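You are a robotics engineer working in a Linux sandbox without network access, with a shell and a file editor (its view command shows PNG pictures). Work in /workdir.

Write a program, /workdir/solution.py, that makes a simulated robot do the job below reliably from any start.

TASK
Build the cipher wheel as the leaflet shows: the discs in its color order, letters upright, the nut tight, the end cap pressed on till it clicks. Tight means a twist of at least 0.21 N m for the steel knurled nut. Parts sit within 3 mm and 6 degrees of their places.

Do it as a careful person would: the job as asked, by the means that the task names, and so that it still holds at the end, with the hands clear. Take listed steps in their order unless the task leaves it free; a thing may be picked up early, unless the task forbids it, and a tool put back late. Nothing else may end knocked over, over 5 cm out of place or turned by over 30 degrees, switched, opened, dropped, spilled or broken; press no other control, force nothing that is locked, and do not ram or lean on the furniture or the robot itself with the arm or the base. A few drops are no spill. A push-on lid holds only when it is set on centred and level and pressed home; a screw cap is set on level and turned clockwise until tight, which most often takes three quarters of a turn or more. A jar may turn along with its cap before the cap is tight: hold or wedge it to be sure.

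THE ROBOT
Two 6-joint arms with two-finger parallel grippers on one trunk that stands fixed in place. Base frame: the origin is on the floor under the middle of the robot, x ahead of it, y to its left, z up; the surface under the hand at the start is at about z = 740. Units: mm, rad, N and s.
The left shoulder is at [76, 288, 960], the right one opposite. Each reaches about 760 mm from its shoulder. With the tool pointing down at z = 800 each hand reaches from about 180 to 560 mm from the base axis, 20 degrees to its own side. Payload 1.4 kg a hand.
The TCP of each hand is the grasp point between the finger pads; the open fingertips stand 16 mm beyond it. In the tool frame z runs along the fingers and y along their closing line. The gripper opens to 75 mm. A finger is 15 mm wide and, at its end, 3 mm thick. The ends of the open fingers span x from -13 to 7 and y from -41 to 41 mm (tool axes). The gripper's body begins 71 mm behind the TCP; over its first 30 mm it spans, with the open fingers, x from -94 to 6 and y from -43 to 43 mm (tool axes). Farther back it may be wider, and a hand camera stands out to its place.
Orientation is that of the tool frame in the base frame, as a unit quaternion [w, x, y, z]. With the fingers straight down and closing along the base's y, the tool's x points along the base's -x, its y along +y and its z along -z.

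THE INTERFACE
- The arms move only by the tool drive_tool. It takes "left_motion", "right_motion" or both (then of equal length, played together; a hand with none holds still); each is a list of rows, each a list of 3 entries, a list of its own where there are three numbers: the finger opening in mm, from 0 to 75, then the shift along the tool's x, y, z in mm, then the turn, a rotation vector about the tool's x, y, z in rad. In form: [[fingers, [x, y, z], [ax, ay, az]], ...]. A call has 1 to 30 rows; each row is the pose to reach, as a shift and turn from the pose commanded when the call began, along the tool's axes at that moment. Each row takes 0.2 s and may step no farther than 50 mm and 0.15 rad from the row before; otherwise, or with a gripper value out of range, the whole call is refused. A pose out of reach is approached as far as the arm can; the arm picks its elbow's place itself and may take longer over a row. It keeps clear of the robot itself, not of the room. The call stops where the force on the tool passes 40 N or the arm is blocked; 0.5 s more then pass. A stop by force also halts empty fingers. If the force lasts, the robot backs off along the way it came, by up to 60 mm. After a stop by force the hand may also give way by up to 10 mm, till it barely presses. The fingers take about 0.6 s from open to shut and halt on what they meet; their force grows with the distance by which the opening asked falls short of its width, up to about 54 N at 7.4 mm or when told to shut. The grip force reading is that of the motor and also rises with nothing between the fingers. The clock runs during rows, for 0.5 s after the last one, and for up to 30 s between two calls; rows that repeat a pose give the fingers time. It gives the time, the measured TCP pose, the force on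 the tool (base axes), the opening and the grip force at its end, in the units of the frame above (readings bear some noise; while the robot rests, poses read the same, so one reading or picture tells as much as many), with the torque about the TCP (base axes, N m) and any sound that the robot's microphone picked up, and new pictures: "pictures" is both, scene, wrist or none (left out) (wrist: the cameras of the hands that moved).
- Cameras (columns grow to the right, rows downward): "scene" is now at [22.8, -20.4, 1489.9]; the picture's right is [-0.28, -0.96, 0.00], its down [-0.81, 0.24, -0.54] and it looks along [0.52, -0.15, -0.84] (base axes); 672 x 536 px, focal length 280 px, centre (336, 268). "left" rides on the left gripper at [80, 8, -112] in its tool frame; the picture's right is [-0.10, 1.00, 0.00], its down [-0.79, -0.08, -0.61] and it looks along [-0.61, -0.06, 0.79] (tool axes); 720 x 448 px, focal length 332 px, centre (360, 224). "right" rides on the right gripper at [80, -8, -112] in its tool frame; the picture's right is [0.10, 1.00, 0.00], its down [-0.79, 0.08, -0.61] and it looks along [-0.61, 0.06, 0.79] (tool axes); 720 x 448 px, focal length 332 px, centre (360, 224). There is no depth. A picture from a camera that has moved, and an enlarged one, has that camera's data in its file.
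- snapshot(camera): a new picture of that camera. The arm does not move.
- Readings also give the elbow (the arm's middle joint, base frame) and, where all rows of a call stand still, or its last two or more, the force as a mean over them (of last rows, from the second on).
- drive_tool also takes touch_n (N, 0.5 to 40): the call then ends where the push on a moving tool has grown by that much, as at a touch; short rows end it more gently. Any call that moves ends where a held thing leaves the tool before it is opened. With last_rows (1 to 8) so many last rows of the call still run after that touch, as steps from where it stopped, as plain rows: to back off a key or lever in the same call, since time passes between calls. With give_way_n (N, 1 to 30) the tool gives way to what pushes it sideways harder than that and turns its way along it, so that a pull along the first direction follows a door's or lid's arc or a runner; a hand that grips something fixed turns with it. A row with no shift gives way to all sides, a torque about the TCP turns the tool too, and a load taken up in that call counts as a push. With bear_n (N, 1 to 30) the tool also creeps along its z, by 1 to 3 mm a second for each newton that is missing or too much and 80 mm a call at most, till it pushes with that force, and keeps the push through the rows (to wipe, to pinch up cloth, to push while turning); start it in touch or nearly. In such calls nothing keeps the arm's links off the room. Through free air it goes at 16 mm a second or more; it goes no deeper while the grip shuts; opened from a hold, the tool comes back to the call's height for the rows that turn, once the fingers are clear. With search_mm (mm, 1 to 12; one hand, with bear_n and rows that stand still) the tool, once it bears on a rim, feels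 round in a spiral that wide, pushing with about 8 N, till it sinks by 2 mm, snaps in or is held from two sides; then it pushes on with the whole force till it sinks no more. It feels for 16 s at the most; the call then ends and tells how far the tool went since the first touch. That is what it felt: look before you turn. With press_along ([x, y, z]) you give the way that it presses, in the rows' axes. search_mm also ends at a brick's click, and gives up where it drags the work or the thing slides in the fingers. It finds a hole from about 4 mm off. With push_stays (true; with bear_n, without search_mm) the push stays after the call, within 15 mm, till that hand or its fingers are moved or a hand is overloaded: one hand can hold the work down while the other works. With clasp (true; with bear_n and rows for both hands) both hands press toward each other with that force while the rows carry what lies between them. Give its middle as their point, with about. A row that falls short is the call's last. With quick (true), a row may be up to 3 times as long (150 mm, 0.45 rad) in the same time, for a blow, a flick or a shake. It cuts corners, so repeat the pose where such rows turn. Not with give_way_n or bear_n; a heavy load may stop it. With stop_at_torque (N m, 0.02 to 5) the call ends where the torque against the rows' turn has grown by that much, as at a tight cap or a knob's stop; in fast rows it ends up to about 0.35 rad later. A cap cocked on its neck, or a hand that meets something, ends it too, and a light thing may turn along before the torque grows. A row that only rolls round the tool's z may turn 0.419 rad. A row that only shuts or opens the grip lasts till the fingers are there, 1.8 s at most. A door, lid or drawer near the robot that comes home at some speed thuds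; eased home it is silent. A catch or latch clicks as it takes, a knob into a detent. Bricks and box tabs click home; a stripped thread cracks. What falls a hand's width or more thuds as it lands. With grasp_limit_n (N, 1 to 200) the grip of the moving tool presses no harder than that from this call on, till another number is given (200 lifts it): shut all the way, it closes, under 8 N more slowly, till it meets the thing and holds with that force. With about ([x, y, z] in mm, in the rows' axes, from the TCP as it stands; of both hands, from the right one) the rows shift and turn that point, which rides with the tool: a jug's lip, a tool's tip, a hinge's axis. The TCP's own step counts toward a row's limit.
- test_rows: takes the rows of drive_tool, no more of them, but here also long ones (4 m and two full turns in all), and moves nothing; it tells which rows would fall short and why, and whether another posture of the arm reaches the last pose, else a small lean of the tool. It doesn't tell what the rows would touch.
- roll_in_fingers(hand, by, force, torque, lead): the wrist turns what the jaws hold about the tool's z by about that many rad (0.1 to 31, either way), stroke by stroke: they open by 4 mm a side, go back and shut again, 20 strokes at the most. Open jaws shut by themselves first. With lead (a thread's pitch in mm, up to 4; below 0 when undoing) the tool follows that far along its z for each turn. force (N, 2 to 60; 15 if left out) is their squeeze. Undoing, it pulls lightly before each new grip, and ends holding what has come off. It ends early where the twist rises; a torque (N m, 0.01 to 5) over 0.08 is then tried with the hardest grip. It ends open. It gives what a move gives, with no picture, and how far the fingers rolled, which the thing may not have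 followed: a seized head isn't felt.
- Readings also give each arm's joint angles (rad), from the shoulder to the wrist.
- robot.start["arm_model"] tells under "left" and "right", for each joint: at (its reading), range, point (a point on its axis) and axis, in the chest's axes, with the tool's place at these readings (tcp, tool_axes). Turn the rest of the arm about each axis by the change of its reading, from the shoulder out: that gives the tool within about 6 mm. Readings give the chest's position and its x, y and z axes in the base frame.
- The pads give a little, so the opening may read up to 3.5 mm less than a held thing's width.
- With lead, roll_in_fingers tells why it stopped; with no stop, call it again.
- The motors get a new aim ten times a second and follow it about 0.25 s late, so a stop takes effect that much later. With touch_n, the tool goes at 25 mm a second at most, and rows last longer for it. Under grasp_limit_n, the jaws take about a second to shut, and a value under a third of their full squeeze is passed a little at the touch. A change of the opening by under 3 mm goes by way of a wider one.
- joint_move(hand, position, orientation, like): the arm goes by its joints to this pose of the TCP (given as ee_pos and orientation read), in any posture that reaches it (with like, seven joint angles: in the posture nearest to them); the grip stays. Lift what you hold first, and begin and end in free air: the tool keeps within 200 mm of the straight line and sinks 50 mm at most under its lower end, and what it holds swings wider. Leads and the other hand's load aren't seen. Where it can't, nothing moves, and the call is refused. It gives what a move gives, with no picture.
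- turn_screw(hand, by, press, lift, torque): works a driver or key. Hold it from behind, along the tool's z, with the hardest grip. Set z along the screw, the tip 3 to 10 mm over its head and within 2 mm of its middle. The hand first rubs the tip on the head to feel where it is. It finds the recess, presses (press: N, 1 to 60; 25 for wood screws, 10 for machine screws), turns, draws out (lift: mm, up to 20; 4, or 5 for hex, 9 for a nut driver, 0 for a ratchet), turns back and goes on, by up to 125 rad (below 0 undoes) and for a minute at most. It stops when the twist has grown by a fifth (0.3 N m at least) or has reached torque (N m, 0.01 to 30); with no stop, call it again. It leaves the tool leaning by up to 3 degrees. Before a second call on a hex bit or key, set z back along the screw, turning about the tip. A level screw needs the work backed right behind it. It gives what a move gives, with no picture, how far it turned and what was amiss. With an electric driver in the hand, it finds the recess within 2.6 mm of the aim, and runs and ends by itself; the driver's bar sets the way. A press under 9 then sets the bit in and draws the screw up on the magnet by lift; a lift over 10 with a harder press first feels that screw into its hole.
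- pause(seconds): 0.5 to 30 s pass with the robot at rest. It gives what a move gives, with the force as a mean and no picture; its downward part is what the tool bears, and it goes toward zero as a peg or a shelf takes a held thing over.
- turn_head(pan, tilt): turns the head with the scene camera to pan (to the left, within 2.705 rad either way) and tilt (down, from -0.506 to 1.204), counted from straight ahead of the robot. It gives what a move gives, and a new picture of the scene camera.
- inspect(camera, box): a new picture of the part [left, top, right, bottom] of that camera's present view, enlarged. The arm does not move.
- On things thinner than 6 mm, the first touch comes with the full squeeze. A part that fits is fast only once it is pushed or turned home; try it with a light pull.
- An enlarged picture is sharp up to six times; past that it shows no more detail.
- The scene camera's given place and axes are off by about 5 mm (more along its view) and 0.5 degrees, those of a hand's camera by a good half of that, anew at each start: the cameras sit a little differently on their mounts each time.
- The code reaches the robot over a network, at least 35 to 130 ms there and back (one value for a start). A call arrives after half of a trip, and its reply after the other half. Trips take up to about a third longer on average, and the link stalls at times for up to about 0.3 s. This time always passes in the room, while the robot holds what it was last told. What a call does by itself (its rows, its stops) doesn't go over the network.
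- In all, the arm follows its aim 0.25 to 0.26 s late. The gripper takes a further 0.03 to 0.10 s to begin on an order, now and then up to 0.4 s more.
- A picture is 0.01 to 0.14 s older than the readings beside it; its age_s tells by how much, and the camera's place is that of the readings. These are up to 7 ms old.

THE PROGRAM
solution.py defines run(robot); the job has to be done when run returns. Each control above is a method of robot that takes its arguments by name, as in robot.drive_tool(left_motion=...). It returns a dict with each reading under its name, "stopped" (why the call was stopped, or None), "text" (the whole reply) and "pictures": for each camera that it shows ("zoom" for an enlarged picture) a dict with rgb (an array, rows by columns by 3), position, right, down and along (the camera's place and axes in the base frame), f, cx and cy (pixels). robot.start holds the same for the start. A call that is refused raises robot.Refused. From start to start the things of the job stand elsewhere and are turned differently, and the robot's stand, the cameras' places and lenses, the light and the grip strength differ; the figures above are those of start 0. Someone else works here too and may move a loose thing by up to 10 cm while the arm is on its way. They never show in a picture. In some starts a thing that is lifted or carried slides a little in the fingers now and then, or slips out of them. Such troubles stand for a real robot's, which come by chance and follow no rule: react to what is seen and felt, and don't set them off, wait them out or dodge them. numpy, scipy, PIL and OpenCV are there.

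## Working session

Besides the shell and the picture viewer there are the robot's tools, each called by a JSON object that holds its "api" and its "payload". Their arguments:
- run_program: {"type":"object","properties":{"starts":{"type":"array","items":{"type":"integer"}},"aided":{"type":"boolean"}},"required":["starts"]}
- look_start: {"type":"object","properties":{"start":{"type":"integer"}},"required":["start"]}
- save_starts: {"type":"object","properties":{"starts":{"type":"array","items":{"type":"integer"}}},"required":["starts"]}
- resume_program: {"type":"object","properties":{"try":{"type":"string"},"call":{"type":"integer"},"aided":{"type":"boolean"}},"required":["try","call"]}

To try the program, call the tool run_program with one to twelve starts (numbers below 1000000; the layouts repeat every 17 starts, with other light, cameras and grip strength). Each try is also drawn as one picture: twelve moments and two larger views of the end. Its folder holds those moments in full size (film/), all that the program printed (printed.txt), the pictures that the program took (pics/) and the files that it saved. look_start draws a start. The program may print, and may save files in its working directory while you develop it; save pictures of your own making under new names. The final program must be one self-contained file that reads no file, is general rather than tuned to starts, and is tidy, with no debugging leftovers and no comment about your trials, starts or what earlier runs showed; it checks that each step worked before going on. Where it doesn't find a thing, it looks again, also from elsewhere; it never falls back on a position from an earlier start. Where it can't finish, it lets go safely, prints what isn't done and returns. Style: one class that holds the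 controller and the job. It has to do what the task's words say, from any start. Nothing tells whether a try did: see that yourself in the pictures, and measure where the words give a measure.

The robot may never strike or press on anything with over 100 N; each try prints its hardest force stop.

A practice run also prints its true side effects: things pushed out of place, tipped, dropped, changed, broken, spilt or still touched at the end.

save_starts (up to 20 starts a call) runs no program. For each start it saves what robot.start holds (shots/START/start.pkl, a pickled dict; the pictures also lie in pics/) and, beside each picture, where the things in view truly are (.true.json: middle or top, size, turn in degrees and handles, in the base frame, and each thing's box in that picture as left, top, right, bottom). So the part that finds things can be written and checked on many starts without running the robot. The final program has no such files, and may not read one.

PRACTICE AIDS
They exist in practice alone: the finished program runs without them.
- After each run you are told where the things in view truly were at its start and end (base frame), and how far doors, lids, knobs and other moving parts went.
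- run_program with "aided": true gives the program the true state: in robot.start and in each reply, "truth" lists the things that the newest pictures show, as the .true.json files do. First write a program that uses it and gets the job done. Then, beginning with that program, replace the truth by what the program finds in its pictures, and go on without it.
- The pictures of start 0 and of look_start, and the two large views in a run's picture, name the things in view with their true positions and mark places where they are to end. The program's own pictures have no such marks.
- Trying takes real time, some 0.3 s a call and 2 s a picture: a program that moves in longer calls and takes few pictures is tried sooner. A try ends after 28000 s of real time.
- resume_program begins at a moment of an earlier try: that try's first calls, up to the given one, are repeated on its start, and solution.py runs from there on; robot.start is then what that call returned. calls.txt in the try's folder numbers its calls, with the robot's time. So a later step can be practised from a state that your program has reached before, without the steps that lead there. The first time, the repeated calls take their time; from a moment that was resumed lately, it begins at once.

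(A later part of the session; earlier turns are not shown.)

```bash
cd /workdir && ls && wc -l src/*.py && cat src/a_head.py
```

```text
__pycache__
dev
mk.sh
pics
runs
shots
solution.py
src
src_v0
src_v1
start0
tools
view
   71 src/a_head.py
  301 src/b_vision.py
  136 src/c_find.py
  150 src/d_plan.py
  764 src/e_job.py
   98 src/z_dev.py
 1520 total
"""Builds the cipher wheel with two arms: discs, posts, bridge, nut and end cap on the foot.

The head camera finds the parts. A hand camera then measures each part before it is grasped, and
again, together with the foot, before it is set on. Lengths are in mm, angles in rad. A tool pose
is the vector (x, y, z, yaw, tilt, side); a part's origin is the middle of its underside.
"""
import math
from collections import namedtuple
from functools import partial
from types import SimpleNamespace

import cv2
import numpy as np
from scipy import ndimage
from scipy.spatial import ConvexHull, cKDTree
from scipy.spatial.transform import Rotation

DEGREE = math.pi / 180
UP = np.array([0.0, 0.0, 1.0])
TABLE = 740.0
SIDE = {"left": 1, "right": -1}

# The leaflet's order of the discs, from the foot up.
DISC_ORDER = ("blue", "yellow", "red", "white", "purple", "orange", "teal")

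# Hue, hue tolerance, saturation range and brightness range of the surfaces.
COLOURS = {
    "blue": (216, 18, 0.40, 1.0, 0.10, 1.0),
    "yellow": (52, 11, 0.40, 1.0, 0.25, 1.0),
    "red": (2, 7, 0.42, 1.0, 0.20, 1.0),
    "white": (0, 180, 0.0, 0.25, 0.35, 1.0),
    "purple": (272, 25, 0.28, 1.0, 0.12, 1.0),
    "orange": (28, 9, 0.68, 1.0, 0.20, 1.0),
    "teal": (177, 16, 0.40, 1.0, 0.20, 1.0),
    "steel": (0, 180, 0.0, 0.27, 0.10, 1.0),
    "maple": (47, 14, 0.15, 0.56, 0.30, 1.0),
    "green": (128, 48, 0.12, 0.60, 0.06, 0.60),
    "brass": (36, 20, 0.70, 1.0, 0.10, 1.0),
    "grey": (0, 180, 0.0, 0.32, 0.12, 0.75),
}

# An upright cylinder (size: radius) or box (size: half length, half width), centred at x on the
# part's long axis. Holes in its top are (x, radius); bevel rounds its (lower, upper) rim.
Solid = namedtuple("Solid", "low high size colour x holes bevel", defaults=(0.0, (), (0.0, 0.0)))

PLATE_TOP, AXLE_TOP, DISC_HEIGHT, TENON, POST_SPAN, HOLDER_SPAN = 16.6, 140.5, 12.0, 9.6, 40.0, 24.0
PLATE = Solid(0, PLATE_TOP, (60, 40), "green", holes=((-POST_SPAN, 4), (POST_SPAN, 4)))
HOLDER = Solid(0, 16, (45, 17), "grey", holes=((-HOLDER_SPAN, 4), (HOLDER_SPAN, 4)))
DISC = Solid(0, DISC_HEIGHT, (24,), None, holes=((0, 4.3),), bevel=(1.0, 1.0))
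BRIDGE = Solid(0, 10, (52, 12), "maple", holes=((-POST_SPAN, 4.3), (0, 4.3), (POST_SPAN, 4.3)))
NUT = Solid(3.4, 14, (14.4,), "steel", holes=((0, 4.4),))
CAP = Solid(0, 20, (8,), "white", bevel=(0.0, 7.0))
POST = (Solid(TENON, 96.4, (7,), "brass"), Solid(0, TENON, (3.9,), None, bevel=(3.0, 0.0)),
        Solid(96.4, 106, (3.9,), None, bevel=(0.0, 3.0)))

# Heights above the foot's underside.
POST_SEAT, BRIDGE_SEAT, NUT_SEAT, THREAD_TOP, CAP_SEAT = 7.0, 103.4, 113.4, 120.5, 131.0
# The axle would meet the palm if a disc were carried lower; from here it slides down.
DISC_RELEASE = 66.0
NUT_LEAD = 1.25
# In N m: the twist that counts as tight, and what the wrist's friction adds to its reading.
NUT_TWIST, WRIST_FRICTION = 0.21, 0.07

# Points of the tool: the middle of the pads near their ends, the ends' corners, and corners of the open hand.
PAD = np.array([-2.0, 0.0, 10.0])
FINGERTIPS = np.array([[6.0, 0.0, 16.0], [-8.0, 0.0, 16.0]])
HAND = np.array([(x, sign * y, z) for sign in (-1, 1) for x, y, z in (
    (7, 42, 16), (-13, 42, 16), (7, 50, -14), (-28, 50, -14), (7, 62, -28), (-60, 64, -28), (-94, 64, -66),
    (112, 32, -98), (112, 32, -140))], float)
# The front and the top of the robot's stand.
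STAND_FRONT, STAND_TOP = 166.0, 856.0
```

```bash
cd /workdir && sed -n 1,420p src/e_job.py
```

```text
# ---------------------------------------------------------------- the job

TILTS = np.arange(-10, 41, 5) * DEGREE
STROKE_TILTS = np.arange(0, 31, 5) * DEGREE
TURNS = np.arange(-180, 180, 10) * DEGREE
# Where a part is tried, in turn, around the place at which it seems to go in.
OFFSETS = np.vstack([np.zeros((2, 3)), circle(0, 0, 3, np.array([0, 3, 1, 4, 2, 5]) * math.pi / 3)])
SURE, TRIES = 0.22, 4


def make_thing(name, solids, width=0.0, opening=0.0, tip=0.0, seat=0.0, **more):
    """A thing of the job. It is grasped with the fingertips at the height tip, where it is width wide.

    On the foot it belongs at x. Its underside meets the foot at the height entry, is let go at lowest,
    after it has been lowered by fall, and ends at seat.
    """
    usual = {"place": None, "last_place": None, "misses": [], "slot": None, "x": 0.0, "entry": AXLE_TOP, "lowest": seat, "rise": 44,
             "tilt": 26 * DEGREE}
    thing = SimpleNamespace(name=name, solids=solids, width=width, opening=opening, tip=tip, seat=seat, **usual | more)
    thing.fall = thing.entry + 18 - thing.lowest
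    return thing


def first_good(plans):
    """The first of the plans that costs little, or else the cheapest; None if there is none."""
    tried = []
    for plan in filter(None, plans):
        tried.append(plan)
        if plan.cost < 6:
            break
    return min(tried, key=lambda plan: plan.cost, default=None)


class CipherWheelBuilder:
    def __init__(self, robot):
        self.robot, self.state, self.random = robot, robot.start, np.random.default_rng(0)
        self.arms = [SimpleNamespace(name=name, side=side, lean=np.eye(3), shift=np.zeros(3), camera=None,
                                     opening=75.0, held=None, grip=None, grasp=None, parked=False)
                     for name, side in SIDE.items()]
        self.foot = make_thing("foot", foot_solids(), 7.8, 50, 85, rise=20)
        self.holder = make_thing("post holder", [])
        self.discs = [make_thing(f"{colour} disc", [DISC._replace(colour=colour)], 47, 66, 2.5, seat,
                                 lowest=max(seat, DISC_RELEASE))
                      for colour, seat in zip(DISC_ORDER, PLATE_TOP + DISC_HEIGHT * np.arange(len(DISC_ORDER)))]
        self.posts = [make_thing(f"{name} post", list(POST), 13, 30, 83, POST_SEAT, entry=PLATE_TOP, tilt=31 * DEGREE,
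                                 slot=sign * HOLDER_SPAN, x=sign * POST_SPAN)
                      for name, sign in (("first", 1), ("second", -1))]
        self.bridge = make_thing("bridge", [BRIDGE], 23, 45, 2, BRIDGE_SEAT)
        self.nut = make_thing("nut", [NUT], 28, 50, 3, THREAD_TOP)
        self.cap = make_thing("end cap", [CAP], 14.4, 40, 5, CAP_SEAT)
        self.built, self.nut_height, self.heard = [], THREAD_TOP, ""
        self.clutter, self.table, self.surveyed, self.calibrated = np.zeros((0, 3)), None, False, False
        self.update_models()

    # ---- the map

    def update_models(self):
        self.holder.solids = holder_solids([post.slot for post in self.posts if post.slot])
        self.foot.solids = foot_solids([disc.solids[0].colour for disc in self.discs if disc in self.built],
                                       [post.x for post in self.posts if post in self.built], self.bridge in self.built,
                                       self.nut_height if self.nut in self.built else None, self.cap in self.built)

    def loose_things(self):
        """The things that stand on the table by themselves, the larger ones first."""
        things = [self.foot, self.holder, self.bridge, *self.discs, self.nut, self.cap]
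        return [thing for thing in things if thing not in self.built and all(arm.held is not thing for arm in self.arms)]

    def slot_place(self, slot):
        return frame(to_world(self.holder.place, [slot, 0, HOLDER.high - TENON]), axes=self.holder.place.axes)

    def place_of(self, part):
        return self.slot_place(part.slot) if part.slot else part.place

    def seat_of(self, part, height):
        return frame(to_world(self.foot.place, [part.x, 0, height]), axes=self.foot.place.axes)

    def obstacles(self, without=None):
        points = np.vstack([self.clutter] + [to_world(thing.place, surface_points(thing.solids))
                                             for thing in self.loose_things() if thing.place])
        if without is None or self.place_of(without) is None:
            return points
        local = to_local(self.place_of(without), points)
        return points[np.all([solid_distance(solid, local) > 1 for solid in without.solids], axis=0)]

    def vacant(self, origins, thing):
        """Those origins at which the thing would not overlap another one."""
        for other in self.loose_things():
            if other is not thing and other.place:
                distance = solid_distance(other.solids[0], to_local(other.place, origins))
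                origins = origins[distance > thing.solids[0].size[-1] - 8]
        return origins

    def set_place(self, thing, seen, earlier):
        """Stands the thing on the map's table; of two like ends, the same one stays in front."""
        yaw = yaw_of(seen)
        if earlier:
            yaw = yaw_of(earlier) + wrapped(yaw - yaw_of(earlier), math.pi)
        thing.place = frame([*seen.origin[:2], TABLE], yaw)

    # ---- moving

    def tool(self, arm):
        w, x, y, z = self.state[arm.name + "_orientation"]
        return frame(self.state[arm.name + "_ee_pos"] + arm.shift,
                     axes=arm.lean @ Rotation.from_quat([x, y, z, w]).as_matrix())

    def pose(self, arm):
        return pose_of(arm, self.tool(arm))

    def gap(self, arm):
        return self.state[arm.name + "_finger_gap"]

    def tip_height(self, arm):
        return to_world(self.tool(arm), FINGERTIPS)[:, 2].min() - TABLE

    def held_place(self, arm):
        tool = self.tool(arm)
        return frame(to_world(tool, arm.grip.origin), axes=tool.axes @ arm.grip.axes)

    def drive(self, arm, rows, look=False, **options):
        """Plays the rows (opening, shift, turn) and returns why they were stopped, if they were."""
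        rows = [[float(opening), list(map(float, shift)), list(map(float, turn))] for opening, shift, turn in rows]
        self.state = self.robot.drive_tool(**{arm.name + "_motion": rows}, pictures="wrist" if look else "none", **options)
        self.heard += str(self.state.get("heard") or "")
        arm.opening, arm.parked = rows[-1][0], False
        if arm.held and self.gap(arm) < arm.held.width - 4:
            lost, arm.held = arm.held, None
            raise RuntimeError(f"the {lost.name} has slipped out of the fingers")
        return self.state["stopped"]

    def move(self, arm, *corners, opening=None, then=None, speed=40, look=False, **options):
        """Goes through the poses at that opening; then is the opening to end with."""
        opening = arm.opening if opening is None else opening
        start = self.pose(arm)
        poses = eased(np.array([start, *corners]), speed)
        for first in range(0, len(poses), 18):
            chunk, axes = poses[first:first + 18], axes_of(start)
            turns = Rotation.from_matrix(axes.T @ axes_of(chunk)).as_rotvec()
            rows = [(opening, shift, turn) for shift, turn in zip((chunk - start)[:, :3] @ arm.lean.T @ axes, turns)]
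            last = first + 18 >= len(poses)
            if last and (look or then is not None):
                rows.append((opening if then is None else then, *rows[-1][1:]))
            stopped = self.drive(arm, rows, look and last, **options)
            if stopped:
                raise RuntimeError(f"the {arm.name} arm was stopped on its way ({stopped})")
            start = chunk[-1]
            if np.linalg.norm(self.tool(arm).origin - start[:3]) > 25:
                raise RuntimeError(f"the {arm.name} arm does not get where it is sent")

    def travel(self, arm, goal, opening=None, look=True):
        for other in self.arms:
            if other is not arm:
                self.park(other)
        self.go_round(arm, goal, opening, look)

    def go_round(self, arm, goal, opening, look):
        vias = plan_route(arm, self.pose(arm), goal, self.obstacles(), self.random)
        self.move(arm, *vias, goal, opening=opening, look=look)

    def park(self, arm):
        """Takes the hand to its side, out of the head's view; with no map yet, close by the shoulder."""
        if arm.parked:
            return
        corners = [np.r_[shoulder_of(arm) + [radius * math.cos(yaw), radius * math.sin(yaw), -10], yaw, 0, 0]
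                   for radius, yaw in zip([170] * 4, np.linspace(bearing_of(arm, self.tool(arm).origin),
                                                                 arm.side * 55 * DEGREE, 4))]
        if self.table is None:
            self.move(arm, *corners)
        else:
            self.go_round(arm, corners[-1], None, False)
        arm.parked = True

    def feel_down(self, arm, depth, force, look=False):
        """Lowers the tool by depth at the most, and tells whether it has touched something."""
        down = self.tool(arm).axes.T @ arm.lean @ -UP
        steps = np.linspace(0, depth, min(30, math.ceil(max(depth, 1) / 5)) + 1)[1:]
        return bool(self.drive(arm, [(arm.opening, down * step, np.zeros(3)) for step in steps], look, touch_n=force))

    def set_fingers(self, arm, opening, look=False, **options):
        self.drive(arm, [(opening, np.zeros(3), np.zeros(3))], look, **options)

    # ---- looking

    def survey(self):
        """Finds the loose things and the clutter around them with the head camera."""
        for arm in self.arms:
            self.park(arm)
        pan = 0.0 if self.table is None or self.foot.place else self.random.uniform(-0.3, 0.3)
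        self.state = self.robot.turn_head(pan=pan, tilt=1.08)
        wide = make_view(self.state["pictures"]["scene"])
        bare = table_mask(wide)
        self.table = table_outline(wide, bare)
        origins = grid(np.arange(180, 720, 3), spread(540, 3), [TABLE])
        origins = origins[depth_inside(self.table, origins) > -5]
        views = [self.zoom(wide, [420, y, TABLE]) for y in (260, -170)]
        earlier = [(thing, thing.place) for thing in self.loose_things()]
        for thing, _ in earlier:
            thing.place = None
        for thing, place in earlier:
            found = [seen for view in views for seen in search_table(view, thing.solids, self.vacant(origins, thing))]
            if place:
                found.append(SimpleNamespace(origin=place.origin, axes=place.axes, match=1.5 * SURE))
            for seen in found:
                doubts = sum(np.linalg.norm((seen.origin - miss)[:2]) < 20 for miss in thing.misses)
                seen.match *= 0.6 ** (doubts + bool(place and np.linalg.norm(seen.origin - place.origin) > 130))
            best = max(found, key=lambda seen: seen.match, default=None)
            if best and best.match > SURE:
                self.set_place(thing, best, place)
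                paint_solids(bare, wide, thing.solids, thing.place, 1, 3)
                for view in views:
                    paint_solids(view.clear, view, thing.solids, best, 0, 1)
        self.clutter = clutter_points(wide, bare, self.table)

    def zoom(self, wide, point, factor=3.2):
        size = np.array(wide.clear.shape[::-1])
        middle = np.clip(project(wide, np.array(point, float)), size / factor / 2, size - size / factor / 2)
        box = [int(value) for value in np.r_[middle - size / factor / 2, middle + size / factor / 2]]
        return make_view(self.robot.inspect(camera="scene", box=box)["pictures"]["zoom"])

    def hand_view(self, arm, doubt=0.7):
        """The hand camera's picture, set right for the arm's errors, with the hand and its load marked as hidden.

        It also measures how the load sits in the fingers.
        """
        view, tool = self.plain_hand_view(arm)
        if arm.held:
            hide_hand(view, tool, self.gap(arm) / 2, front_only=True)
            view.screens = [(thing.solids, thing.place) for thing in (self.foot, self.holder) if thing.place]
            guess = frame(to_world(tool, arm.grasp.origin), axes=tool.axes @ arm.grasp.axes)
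            seen = fit_held(view, tool, arm.held.solids, guess, doubt)
            arm.grip, view.screens = frame(to_local(tool, seen.origin), axes=tool.axes.T @ seen.axes), []
            if seen.slid:
                arm.grasp = arm.grip
            paint_solids(view.clear, view, arm.held.solids, seen, 0, 2)
        hide_hand(view, tool, self.gap(arm) / 2)
        return view

    def plain_hand_view(self, arm):
        pictures = self.state["pictures"]
        if arm.name not in pictures:
            pictures.update(self.robot.snapshot(camera=arm.name)["pictures"])
        view, tool = make_view(pictures[arm.name]), self.tool(arm)
        if arm.camera:
            view.origin, view.axes = to_world(tool, arm.camera.origin), tool.axes @ arm.camera.axes
        return view, tool

    def sight(self, arm, thing, reach, rise=4.0):
        """Measures a standing thing with the hand camera, looking wider if it has been moved. Returns the view."""
        view = self.hand_view(arm)
        lean = (1.5 if thing is self.foot else 0.7) * DEGREE
        seen = locate(view, thing.solids, thing.place, reach, rise, lean)
        if seen.match < 1.5 * SURE:
            origins = self.vacant(thing.place.origin + grid(spread(135, 3), spread(135, 3), [0]), thing)
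            for start in search_table(view, thing.solids, origins, 2):
                self.set_place(start, start, thing.place)
                seen = max(seen, locate(view, thing.solids, start.place, 6, 4, lean), key=lambda place: place.match)
        if seen.match < SURE:
            thing.misses.append(thing.place.origin)
            raise RuntimeError(f"the {thing.name} is not where it was seen")
        self.level(arm, view, seen, turned(np.cross(seen.axes[:, 2], UP)) if thing is self.foot else np.eye(3))
        self.set_place(thing, seen, thing.place)
        return view

    def level(self, arm, view, seen, turn):
        """Corrects the arm's lean by turn, and its height so that what it has seen stands on the table."""
        pivot = self.tool(arm).origin
        rise = (TABLE - (pivot + turn @ (seen.origin - pivot))[2]) * UP
        for place in (view, seen):
            place.origin, place.axes = pivot + turn @ (place.origin - pivot) + rise, turn @ place.axes
        arm.lean, arm.shift = turn @ arm.lean, arm.shift + rise

    def viewpoint(self, arm, point, unrest=0.0):
        """A pose from which the hand camera sees the point; unrest varies the choice."""
        poses = holding_poses(point + 160 * UP, bearing_of(arm, point) + spread(60, 10) * DEGREE, TILTS[TILTS >= 0])
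        poses[:, :2] -= (50 + 200 * poses[:, 4:5]) * np.c_[np.cos(poses[:, 3]), np.sin(poses[:, 3])]
        costs = holding_costs(arm, poses, -15, 75, self.obstacles())
        return poses[np.argmin(costs + unrest * self.random.random(len(costs)))]

    def look_at(self, point, unrest=0.0):
        """Takes the nearer hand's camera to where it sees the point, and returns that arm."""
        arm = min(self.arms, key=lambda arm: radius_of(arm, point))
        self.travel(arm, self.viewpoint(arm, point, unrest), 75)
        return arm

    def require(self, thing):
        """Searches the table with the hand cameras for a thing that the head has not found."""
        points = grid([300, 460], [-200, 0, 200, 360], [TABLE])
        if thing.last_place:
            points = points[np.argsort(np.linalg.norm(points - thing.last_place.origin, axis=1))]
        for point in points:
            if thing.place:
                return
            view = self.hand_view(self.look_at(point))
            origins = self.vacant(point + grid(spread(170, 3), spread(170, 3), [0]), thing)
            best = max(search_table(view, thing.solids, origins), key=lambda seen: seen.match, default=None)
            if best and best.match > 2 * SURE:
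                self.set_place(thing, best, None)
        if not thing.place:
            raise RuntimeError(f"the {thing.name} is not to be seen")

    def confirm_seated(self, part, arm=None):
        """Looks, from more than one side if need be, whether the part sits on the foot, and notes it if so."""
        self.built.append(part)
        self.update_models()
        solids, seated = moved(part.solids, part.seat, part.x), False
        try:
            for look in range(3):
                arm = arm if arm and not look else self.look_at(self.foot.place.origin + 60 * UP, 3 * look)
                view = self.sight(arm, self.foot, 14 if look else 8)
                view.screens = [(self.foot.solids, self.foot.place)]
                colour = shown_colour(view, solids[0], self.foot.place) if part in self.discs else 1
                seated = showing(view, solids, self.foot.place) * colour > SURE
                if seated:
                    break
        finally:
            if not seated:
                self.built.remove(part)
                self.update_models()
        return seated

    def measure_errors(self, arm):
        """Finds the camera's place by the fingertips, and returns the arm's lean and shift as judged by the foot."""
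        for attempt in range(3):
            self.travel(arm, self.viewpoint(arm, self.foot.place.origin, 3 * attempt), 75)
            view, tool = self.plain_hand_view(arm)
            tips = fit_fingertips(view, tool, self.gap(arm) / 2)
            if tips.quality < 0.5:
                continue
            arm.camera = frame(to_local(frame(tips.origin, axes=tool.axes), view.origin), axes=tool.axes.T @ view.axes)
            view = self.hand_view(arm)
            plate = locate(view, [PLATE], self.foot.place, 45, 16, 4 * DEGREE)
            seen = locate(view, self.foot.solids, plate, 8, 8, 3 * DEGREE)
            if seen.match > 1.5 * SURE:
                lean = self.foot.place.axes @ seen.axes.T
                return lean, self.foot.place.origin - tool.origin - lean @ (seen.origin - tool.origin)
        raise RuntimeError(f"the {arm.name} camera does not show the foot and the fingertips")

    def calibrate(self):
        """Brings both hands into line with the head's map. That counts only if the foot has stayed put meanwhile."""
        before = self.foot.place
        errors = [self.measure_errors(arm) for arm in self.arms]
        self.survey()
        corners = outline(PLATE, 0)[0]
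        if not self.foot.place or abs(to_world(self.foot.place, corners) - to_world(before, corners)).max() > 5:
            raise RuntimeError("the foot has been moved")
        for arm, (lean, shift) in zip(self.arms, errors):
            arm.lean, arm.shift = lean, shift
        self.calibrated = True

    # ---- choosing hand and pose

    def holds(self, arm, part, place, rise, opening):
        """The poses in which the arm could hold the part at that place, and their costs, by tilt and yaw."""
        yaws = yaw_of(place) + (np.array([0, math.pi]) if part is self.bridge else TURNS)
        bearing = bearing_of(arm, place.origin)
        poses = holding_poses(place.origin + part.tip * UP, bearing + wrapped(yaws - bearing), TILTS)
        costs = holding_costs(arm, poses, rise, opening, self.obstacles(part))
        return poses.reshape(len(TILTS), -1, 6), costs.reshape(len(TILTS), -1)

    def plan_transfer(self, part, target, rise, most_tilt):
        """The best arm to bring the part to the target, and its pose for taking it; None if there is none."""
        best = SimpleNamespace(cost=np.inf)
        for arm in self.arms:
            take_poses, take = self.holds(arm, part, self.place_of(part), part.rise, part.opening)
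            _, put = self.holds(arm, part, target, rise, part.width + 12)
            costs = take[:, :, None] + put[:, None, :] + 0.5 * arm.parked
            costs[TILTS > most_tilt] = np.inf
            if part is self.foot:
                costs[:, ~np.eye(len(TURNS), dtype=bool)] = np.inf
            tilt, yaw, _ = np.unravel_index(costs.argmin(), costs.shape)
            if costs.min() < best.cost:
                best = SimpleNamespace(cost=costs.min(), arm=arm, take=take_poses[tilt, yaw])
        return best if best.cost < np.inf else None

    def plan_assembly(self, part):
        return self.plan_transfer(part, self.seat_of(part, part.lowest), part.fall, part.tilt)

    def free_places(self, part, carrier, site):
        """Free places for the part from where it can be taken to the foot's site, the best first."""
        spots = grid(np.arange(260, 560, 10), np.arange(-340, 440, 10), [TABLE])
        size, builder = np.hypot(*(part.solids[0].size + (0,))[:2]), min(self.arms, key=lambda a: radius_of(a, site.origin))
        taken = np.vstack([self.obstacles(part), to_world(site, surface_points(self.foot.solids))])
        room = cKDTree(taken[:, :2]).query(spots[:, :2])[0] - size
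        headroom = cKDTree(taken).query(spots + 130 * UP)[0]
        costs = 10 * (shortfall(room, 40) + shortfall(headroom, 90) + shortfall(depth_inside(self.table, spots) - size, 40))
        costs += np.maximum(radius_of(carrier, spots) - 490, 0) / 20 + np.maximum(radius_of(builder, spots) - 450, 0) / 20
        costs += np.linalg.norm(spots - (part.place or part.last_place).origin, axis=1) / 1000
        for _ in range(6):
            spot = spots[costs.argmin()]
            costs[np.linalg.norm(spots - spot, axis=1) < 40] = np.inf
            yield frame(spot, bearing_of(carrier, spot))

    def plan_site(self):
        """The place for the foot from which the arms reach it and the parts best, and the parts that are in its way."""
        here = self.foot.place
        sites = np.vstack([here.origin, grid(np.arange(280, 520, 10), spread(200, 10), [TABLE])])
        radii = np.array([radius_of(arm, sites) for arm in self.arms])
        costs = np.linalg.norm(sites - here.origin, axis=1) / 150 + 2.0 * (np.arange(len(sites)) > 0)
        costs += (np.maximum(radii - 470, 0) / 80).sum(0) + np.maximum(radii.min(0) - 460, 0) / 25 + 20 * (radii.min(0) > 505)
        plate = PLATE._replace(high=200)
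        blocking = {}
        for thing in self.loose_things()[1:]:
            points = to_world(thing.place, surface_points(thing.solids[:1]))
            room = solid_distance(plate, (points - sites[:, None]) @ here.axes).min(1)
            direct = np.any([(radius < 520) & (radius_of(arm, thing.place.origin) < 575)
                             for arm, radius in zip(self.arms, radii)], axis=0)
            blocking[thing.name] = room < 14
            if thing is self.holder:
                costs[1:] += 100 * shortfall(room[1:], 40)
                costs += 20 * ~direct
            else:
                costs += 1.5 * (blocking[thing.name] | ~direct)
        fixed = self.clutter[self.clutter[:, 2] < TABLE + 20]
        room = cKDTree(fixed[:, :2]).query(sites[1:, :2])[0] - math.hypot(*PLATE.size)
        costs[1:] += 10 * shortfall(room, 20) + 100 * shortfall(depth_inside(self.table, sites[1:]), 90)
        best = costs.argmin()
        return frame(sites[best], axes=here.axes), [t for t in self.loose_things()[2:] if best and blocking[t.name][best]]
```

```bash
cd /workdir && sed -n 420,764p src/e_job.py
```

```text
    # ---- handling

    def take(self, part, planner):
        """Grasps and lifts the part as the planner says, planning anew if it lies elsewhere. Returns the arm."""
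        for _ in range(4):
            plan = planner()
            if plan is None:
                return None
            arm, before = plan.arm, self.place_of(part)
            self.travel(arm, raised(plan.take, part.rise), part.opening)
            self.sight(arm, self.holder if part.slot else part, 18)
            if np.linalg.norm(self.place_of(part).origin - before.origin) < 15:
                self.grasp(arm, part, plan.take)
                return arm
        raise RuntimeError(f"the {part.name} does not stay in its place")

    def grasp_pose(self, part, planned):
        place, yaw = self.place_of(part), planned[3]
        if part is self.bridge:
            yaw += wrapped(yaw_of(place) - yaw, math.pi)
        return holding_poses(place.origin + part.tip * UP, [yaw], [planned[4]])[0]

    def grasp(self, arm, part, planned):
        above = min(max(solid.high for solid in part.solids) - part.tip + 8, part.rise)
        self.move(arm, raised(self.grasp_pose(part, planned), above))
        flat = part.tip < 10
        for force in (4, 8):
            height = self.tip_height(arm)
            touched = self.feel_down(arm, height + 8 if flat else height - part.tip, force, look=True)
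            height = self.tip_height(arm)
            if height < (6 if flat else part.tip + 6):
                break
        else:
            raise RuntimeError(f"the fingers do not get down beside the {part.name}")
        if flat and touched:
            arm.shift = arm.shift - height * UP
        self.sight(arm, self.holder if part.slot else part, 5, 0.5 if flat and touched else 3)
        step = self.grasp_pose(part, planned) - self.pose(arm)
        if np.linalg.norm(step[:2]) > 12:
            raise RuntimeError(f"the {part.name} has been moved")
        self.move(arm, self.pose(arm) + step * [1, 1, 1, 1, 0, 0] + np.r_[0, 0, flat, 0, 0, 0], then=0, grasp_limit_n=200)
        if abs(self.gap(arm) - part.width) > 2.5:
            raise RuntimeError(f"the fingers have not closed on the {part.name}")
        tool, place = self.tool(arm), self.place_of(part)
        arm.grip = arm.grasp = frame(to_local(tool, place.origin) * [1, 0, 1], axes=tool.axes.T @ place.axes)
        arm.held, part.last_slot, part.last_place, part.slot, part.place = part, part.slot, place, None, None
        self.update_models()
        self.move(arm, raised(self.pose(arm), 42 if part is self.foot else 28), speed=15, look=True)
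        if part is not self.foot:
            self.hand_view(arm, 1.6)
            arm.grasp = arm.grip

    def carrying_pose(self, arm, target, yaw):
        """The tool pose near that yaw which has the held part upright at the target."""
        turn = yaw + math.pi / 2 - math.atan2(arm.grip.axes[1, 1], arm.grip.axes[1, 0])
        if is_angular(arm.held.solids):
            turn += wrapped(yaw_of(target) - turn, math.pi)
        axes = turned(turn * UP) @ arm.grip.axes.T
        return pose_of(arm, frame(target.origin - axes @ arm.grip.origin, axes=axes))

    def plan_putting(self, arm, target, rise):
        """The best yaw of the tool for lowering the held part by rise to the target; None if it is out of reach."""
        now = self.pose(arm)[3]
        yaws = [now] if arm.held is self.foot else bearing_of(arm, target.origin) + TURNS
        poses = np.array([self.carrying_pose(arm, target, yaw) for yaw in yaws])
        costs = holding_costs(arm, poses, rise, arm.held.width + 12, self.obstacles()) + 0.1 * abs(poses[:, 3] - now)
        if costs.min() == np.inf:
            return None
        return SimpleNamespace(cost=costs.min(), yaw=poses[costs.argmin(), 3], target=target)

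    def release(self, arm, rise):
        part, arm.held = arm.held, None
        self.set_fingers(arm, part.width + (7 if part in self.posts else 16))
        self.move(arm, raised(self.pose(arm), rise), speed=25, look=True)

    def put_down(self, arm, targets):
        """Sets the held part down at the first of the targets that suits the arm."""
        part = arm.held
        plan = first_good(self.plan_putting(arm, target, 30) for target in targets)
        if plan is None:
            raise RuntimeError(f"there is no place to set the {part.name} down")
        target = plan.target
        self.travel(arm, raised(self.carrying_pose(arm, target, plan.yaw), 30), look=False)
        for force in (10, 14) if part is self.foot else (4, 8):
            self.feel_down(arm, self.held_place(arm).origin[2] - target.origin[2] + 14, force)
            if self.held_place(arm).origin[2] < target.origin[2] + 8:
                break
        else:
            raise RuntimeError(f"something is under the {part.name}")
        if part in self.posts:
            part.slot = part.last_slot
            self.update_models()
        else:
            self.set_place(part, self.held_place(arm), part.last_place)
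        self.release(arm, 62 if part is self.foot else part.rise)
        self.sight(arm, self.holder if part.slot else part, 12)

    def put_aside(self, arm, site):
        """Sets the held part down where it is handy for the foot's site; a post goes back into its holder."""
        part = arm.held
        if part in self.posts:
            self.put_down(arm, [self.slot_place(part.last_slot)])
        else:
            self.put_down(arm, [part.last_place] if part is self.foot else self.free_places(part, arm, site))

    def relay(self, part, site):
        """Moves a part to a free place that is handy for the foot's site."""
        def planner():
            carrier = min(self.arms, key=lambda arm: radius_of(arm, part.place.origin))
            return first_good(self.plan_transfer(part, target, part.rise, TILTS[-1])
                              for target in self.free_places(part, carrier, site))

        arm = self.take(part, planner)
        if arm is None:
            raise RuntimeError(f"the {part.name} is out of reach")
        self.put_aside(arm, site)

    def line_up(self, arm, part, yaw, offset):
        """Brings the held part, by eye, just above where it goes in, or beside that by the offset."""
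        for look in range(6):
            self.sight(arm, self.foot, 6 if look else 14)
            target, here = self.seat_of(part, part.entry + 6), self.pose(arm)
            target.origin += offset
            step = self.carrying_pose(arm, target, yaw) - here
            if abs(step[3:] * [is_angular(part.solids), 1, 1]).max() < (1.5 + 0.5 * look) * DEGREE:
                step = np.r_[target.origin - self.held_place(arm).origin, 0, 0, 0]
                if -4 < step[2] < 2.5:
                    step[2] = 0
                    if np.linalg.norm(step) < 0.8 + 0.15 * look:
                        return
            self.move(arm, here + step, speed=20, look=True)

    def lower_in(self, arm, part):
        """Lowers the held part by feel, and tells whether it has gone in."""
        for force in (5, 9):
            height = self.held_place(arm).origin[2] - TABLE
            self.feel_down(arm, height - part.lowest + 6 * (part.lowest == part.seat), force)
            if self.held_place(arm).origin[2] < TABLE + part.lowest + 4:
                return True
        return False

    def press_cap(self, arm):
        for force in (14, 22, 30):
            if "snap" not in self.heard:
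                self.feel_down(arm, force + 10, force)
        if "snap" not in self.heard:
            raise RuntimeError("the end cap does not click")

    # ---- the steps

    def get_ready(self):
        """Calibrates both hands and sets the foot where they reach it."""
        self.empty_hands()
        if not self.calibrated:
            self.calibrate()
        for thing in self.loose_things():
            self.require(thing)
        site, in_the_way = self.plan_site()
        for part in in_the_way:
            self.relay(part, site)
        if np.linalg.norm(site.origin - self.foot.place.origin) > 10:
            arm = self.take(self.foot, lambda: self.plan_transfer(
                self.foot, frame(site.origin, axes=self.foot.place.axes), 62, TILTS[-1]))
            if arm is None:
                raise RuntimeError("the foot is out of reach")
            self.put_down(arm, [frame(site.origin, axes=self.foot.last_place.axes)])

    def fetch(self, part):
        """Returns the arm that holds the part, ready to take it to the foot."""
        for arm in self.arms:
            if arm.held is part and self.plan_putting(arm, self.seat_of(part, part.lowest), part.fall):
                return arm
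        self.empty_hands()
        self.require(self.holder if part.slot else part)
        if part in self.posts and not any(post in self.built for post in self.posts):
            self.order_posts()
        arm = self.take(part, lambda: self.plan_assembly(part))
        if arm is None and not part.slot:
            self.relay(part, self.foot.place)
            arm = self.take(part, lambda: self.plan_assembly(part))
        if arm is None:
            raise RuntimeError(f"no hand reaches both the {part.name} and the foot")
        return arm

    def add(self, part):
        lost = part.last_place and not (part.place or part.slot or any(arm.held for arm in self.arms))
        if lost and self.confirm_seated(part):
            return
        arm, self.heard = self.fetch(part), ""
        plan = self.plan_putting(arm, self.seat_of(part, part.lowest), part.fall)
        if plan is None:
            raise RuntimeError(f"the {arm.name} hand does not reach the foot with the {part.name}")
        self.travel(arm, raised(self.carrying_pose(arm, plan.target, plan.yaw), part.fall))
        for offset in OFFSETS:
            self.line_up(arm, part, plan.yaw, offset)
            if self.lower_in(arm, part):
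                break
            self.move(arm, raised(self.pose(arm), TABLE + part.entry + 8 - self.held_place(arm).origin[2]),
                      speed=15, look=True)
        else:
            raise RuntimeError(f"the {part.name} does not go on")
        if part is self.cap:
            self.press_cap(arm)
        self.release(arm, max(40, part.fall - 6))
        if not self.confirm_seated(part, arm):
            raise RuntimeError(f"the {part.name} is not seen in its place")

    def order_posts(self):
        """The first post is the nearer one in the holder and goes into the farther hole."""
        arm = min(self.arms, key=lambda arm: radius_of(arm, self.holder.place.origin))
        first, second = self.posts
        if first.slot and second.slot:
            if radius_of(arm, self.place_of(first).origin) > radius_of(arm, self.place_of(second).origin):
                first.slot, second.slot = second.slot, first.slot
        if radius_of(arm, self.seat_of(first, 0).origin) < radius_of(arm, self.seat_of(second, 0).origin):
            first.x, second.x = second.x, first.x

    def stroke_poses(self, yaws, tilts):
        return holding_poses(self.foot.place.origin + (NUT_SEAT + 5) * UP, yaws, tilts, PAD * UP)

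    def plan_strokes(self):
        """The arm, tilt and range of yaws that turn the nut fastest."""
        best = SimpleNamespace(time=np.inf)
        obstacles = self.obstacles(self.foot)
        for arm in self.arms:
            yaws = bearing_of(arm, self.foot.place.origin) + spread(100, 5) * DEGREE
            for tilt in STROKE_TILTS:
                poses = self.stroke_poses(yaws, [tilt])
                runs, count = ndimage.label((reach_margin(arm, poses) > 5) & (clearance(poses, obstacles, 44) > 8))
                for run in range(1, count + 1):
                    span = yaws[runs == run]
                    time = 3.5 / (np.ptp(span) + 1e-3) + (2.8 if tilt else 1.0) + tilt + 0.1 * arm.parked
                    if time < best.time and np.ptp(span) > 0.5:
                        best = SimpleNamespace(time=time, arm=arm, tilt=tilt, first=span[-1], last=span[0])
        if best.time == np.inf:
            raise RuntimeError("no hand can turn the nut")
        return best

    def turn_about_axle(self, plan, angle, opening, **options):
        axis = self.tool(plan.arm).axes.T @ UP if plan.tilt else -UP
        angles = np.linspace(0, angle, math.ceil(abs(angle) / (0.14 if plan.tilt else 0.4)) + 1)
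        rows = [(opening, np.zeros(3), axis * turn) for turn in angles]
        return self.drive(plan.arm, rows, about=(PAD * UP).tolist(), **options)

    def open_round_nut(self, plan, yaw):
        """Opens the fingers, turns them back to the yaw and centres them on the nut."""
        self.turn_about_axle(plan, yaw - self.pose(plan.arm)[3], 44, look=True)
        self.sight(plan.arm, self.foot, 6)
        self.move(plan.arm, self.stroke_poses([yaw], [plan.tilt])[0])

    def tighten(self):
        """Runs the nut down in strokes with a light grip, then twists it tight with a hard one."""
        plan = self.plan_strokes()
        arm = plan.arm
        poses = self.stroke_poses(np.linspace(plan.last, plan.first, 9), STROKE_TILTS)
        entry = poses[holding_costs(arm, poses, 30, 44, self.obstacles(self.foot)).argmin()]
        self.travel(arm, raised(entry, 30), 50)
        self.sight(arm, self.foot, 14)
        self.move(arm, self.stroke_poses([entry[3]], [entry[4]])[0], speed=15)
        self.move(arm, self.stroke_poses([entry[3]], [plan.tilt])[0], speed=25)
        for _ in range(round(9 * 2 * math.pi / (plan.first - plan.last))):
            self.open_round_nut(plan, plan.first)
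            stopped = self.turn_about_axle(plan, plan.last - plan.first, 0, grasp_limit_n=12, stop_at_torque=0.12)
            descent = NUT_LEAD * (plan.first - self.pose(arm)[3]) / (2 * math.pi)
            self.nut_height = max(NUT_SEAT, self.nut_height - descent)
            self.update_models()
            if (stopped or self.nut_height == NUT_SEAT) and self.twist_tight(plan):
                break
        else:
            raise RuntimeError("the nut does not get tight")
        self.set_fingers(arm, 44)
        self.move(arm, self.stroke_poses([self.pose(arm)[3]], [entry[4]])[0], speed=25)
        self.move(arm, raised(self.pose(arm), 30), speed=25, look=True)
        view = self.sight(arm, self.foot, 8)
        for height in np.arange(NUT_SEAT - 2, THREAD_TOP + 1, 1.0):
            showing(view, moved([NUT], height), self.foot.place)

    def twist_tight(self, plan):
        """Twists the nut in small steps, leaning on it so that the foot stays put. Tells whether it is tight."""
        arm, twists = plan.arm, []
        self.open_round_nut(plan, min(plan.first, plan.last + 2.2))
        self.set_fingers(arm, 0, grasp_limit_n=200)
        self.move(arm, raised(self.pose(arm), -10), speed=10)
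        while self.pose(arm)[3] > plan.last + 0.05 and len(twists) < 30:
            axis = self.tool(arm).axes.T @ UP
            self.drive(arm, [(0, np.zeros(3), -0.08 * axis)] * 3, about=(PAD * UP).tolist())
            twists.append(self.state[arm.name + "_moment"][2])
            if len(twists) >= 3 and np.median(twists[-3:]) > NUT_TWIST + WRIST_FRICTION + 0.08:
                tight = True
                break
        else:
            tight = False
        self.move(arm, raised(self.pose(arm), 10), speed=10)
        return tight

    def back_off(self):
        """Opens the empty hands a little and lifts the hands clear of what they were working on."""
        for arm in self.arms:
            if not arm.parked:
                if not arm.held:
                    self.set_fingers(arm, min(75, max(arm.opening, self.gap(arm) + 8)))
                self.move(arm, raised(self.pose(arm), 25), speed=15)

    def empty_hands(self):
        for arm in self.arms:
            if arm.held:
                self.put_aside(arm, self.foot.place or self.foot.last_place)

    def withdraw(self):
        self.empty_hands()
        for arm in self.arms:
            self.park(arm)

    def attempt(self, title, action, tries):
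        """Tries the action, with a fresh look at the table after each setback, and tells whether it is done."""
        for _ in range(tries):
            try:
                if not self.surveyed:
                    if self.table is not None:
                        self.back_off()
                    self.survey()
                    if not (self.foot.place or any(arm.held is self.foot for arm in self.arms)):
                        raise RuntimeError("the foot is not to be seen")
                    self.surveyed = True
                action()
                return True
            except (RuntimeError, self.robot.Refused) as trouble:
                print(f"Trying to {title}: {trouble}.")
                self.surveyed = False
        return False

    def build(self):
        steps = [("set the foot within reach", self.get_ready)]
        steps += [(f"put on the {part.name}", partial(self.add, part))
                  for part in (*self.discs, *self.posts, self.bridge, self.nut)]
        steps += [("tighten the nut", self.tighten), ("press on the end cap", partial(self.add, self.cap))]
        while steps and self.attempt(*steps[0], TRIES):
            steps.pop(0)
        self.attempt("take the hands away", self.withdraw, 2)
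        print("Not done: " + "; ".join(title for title, _ in steps) + "." if steps else "The cipher wheel is built.")


def run(robot):
    CipherWheelBuilder(robot).build()
```

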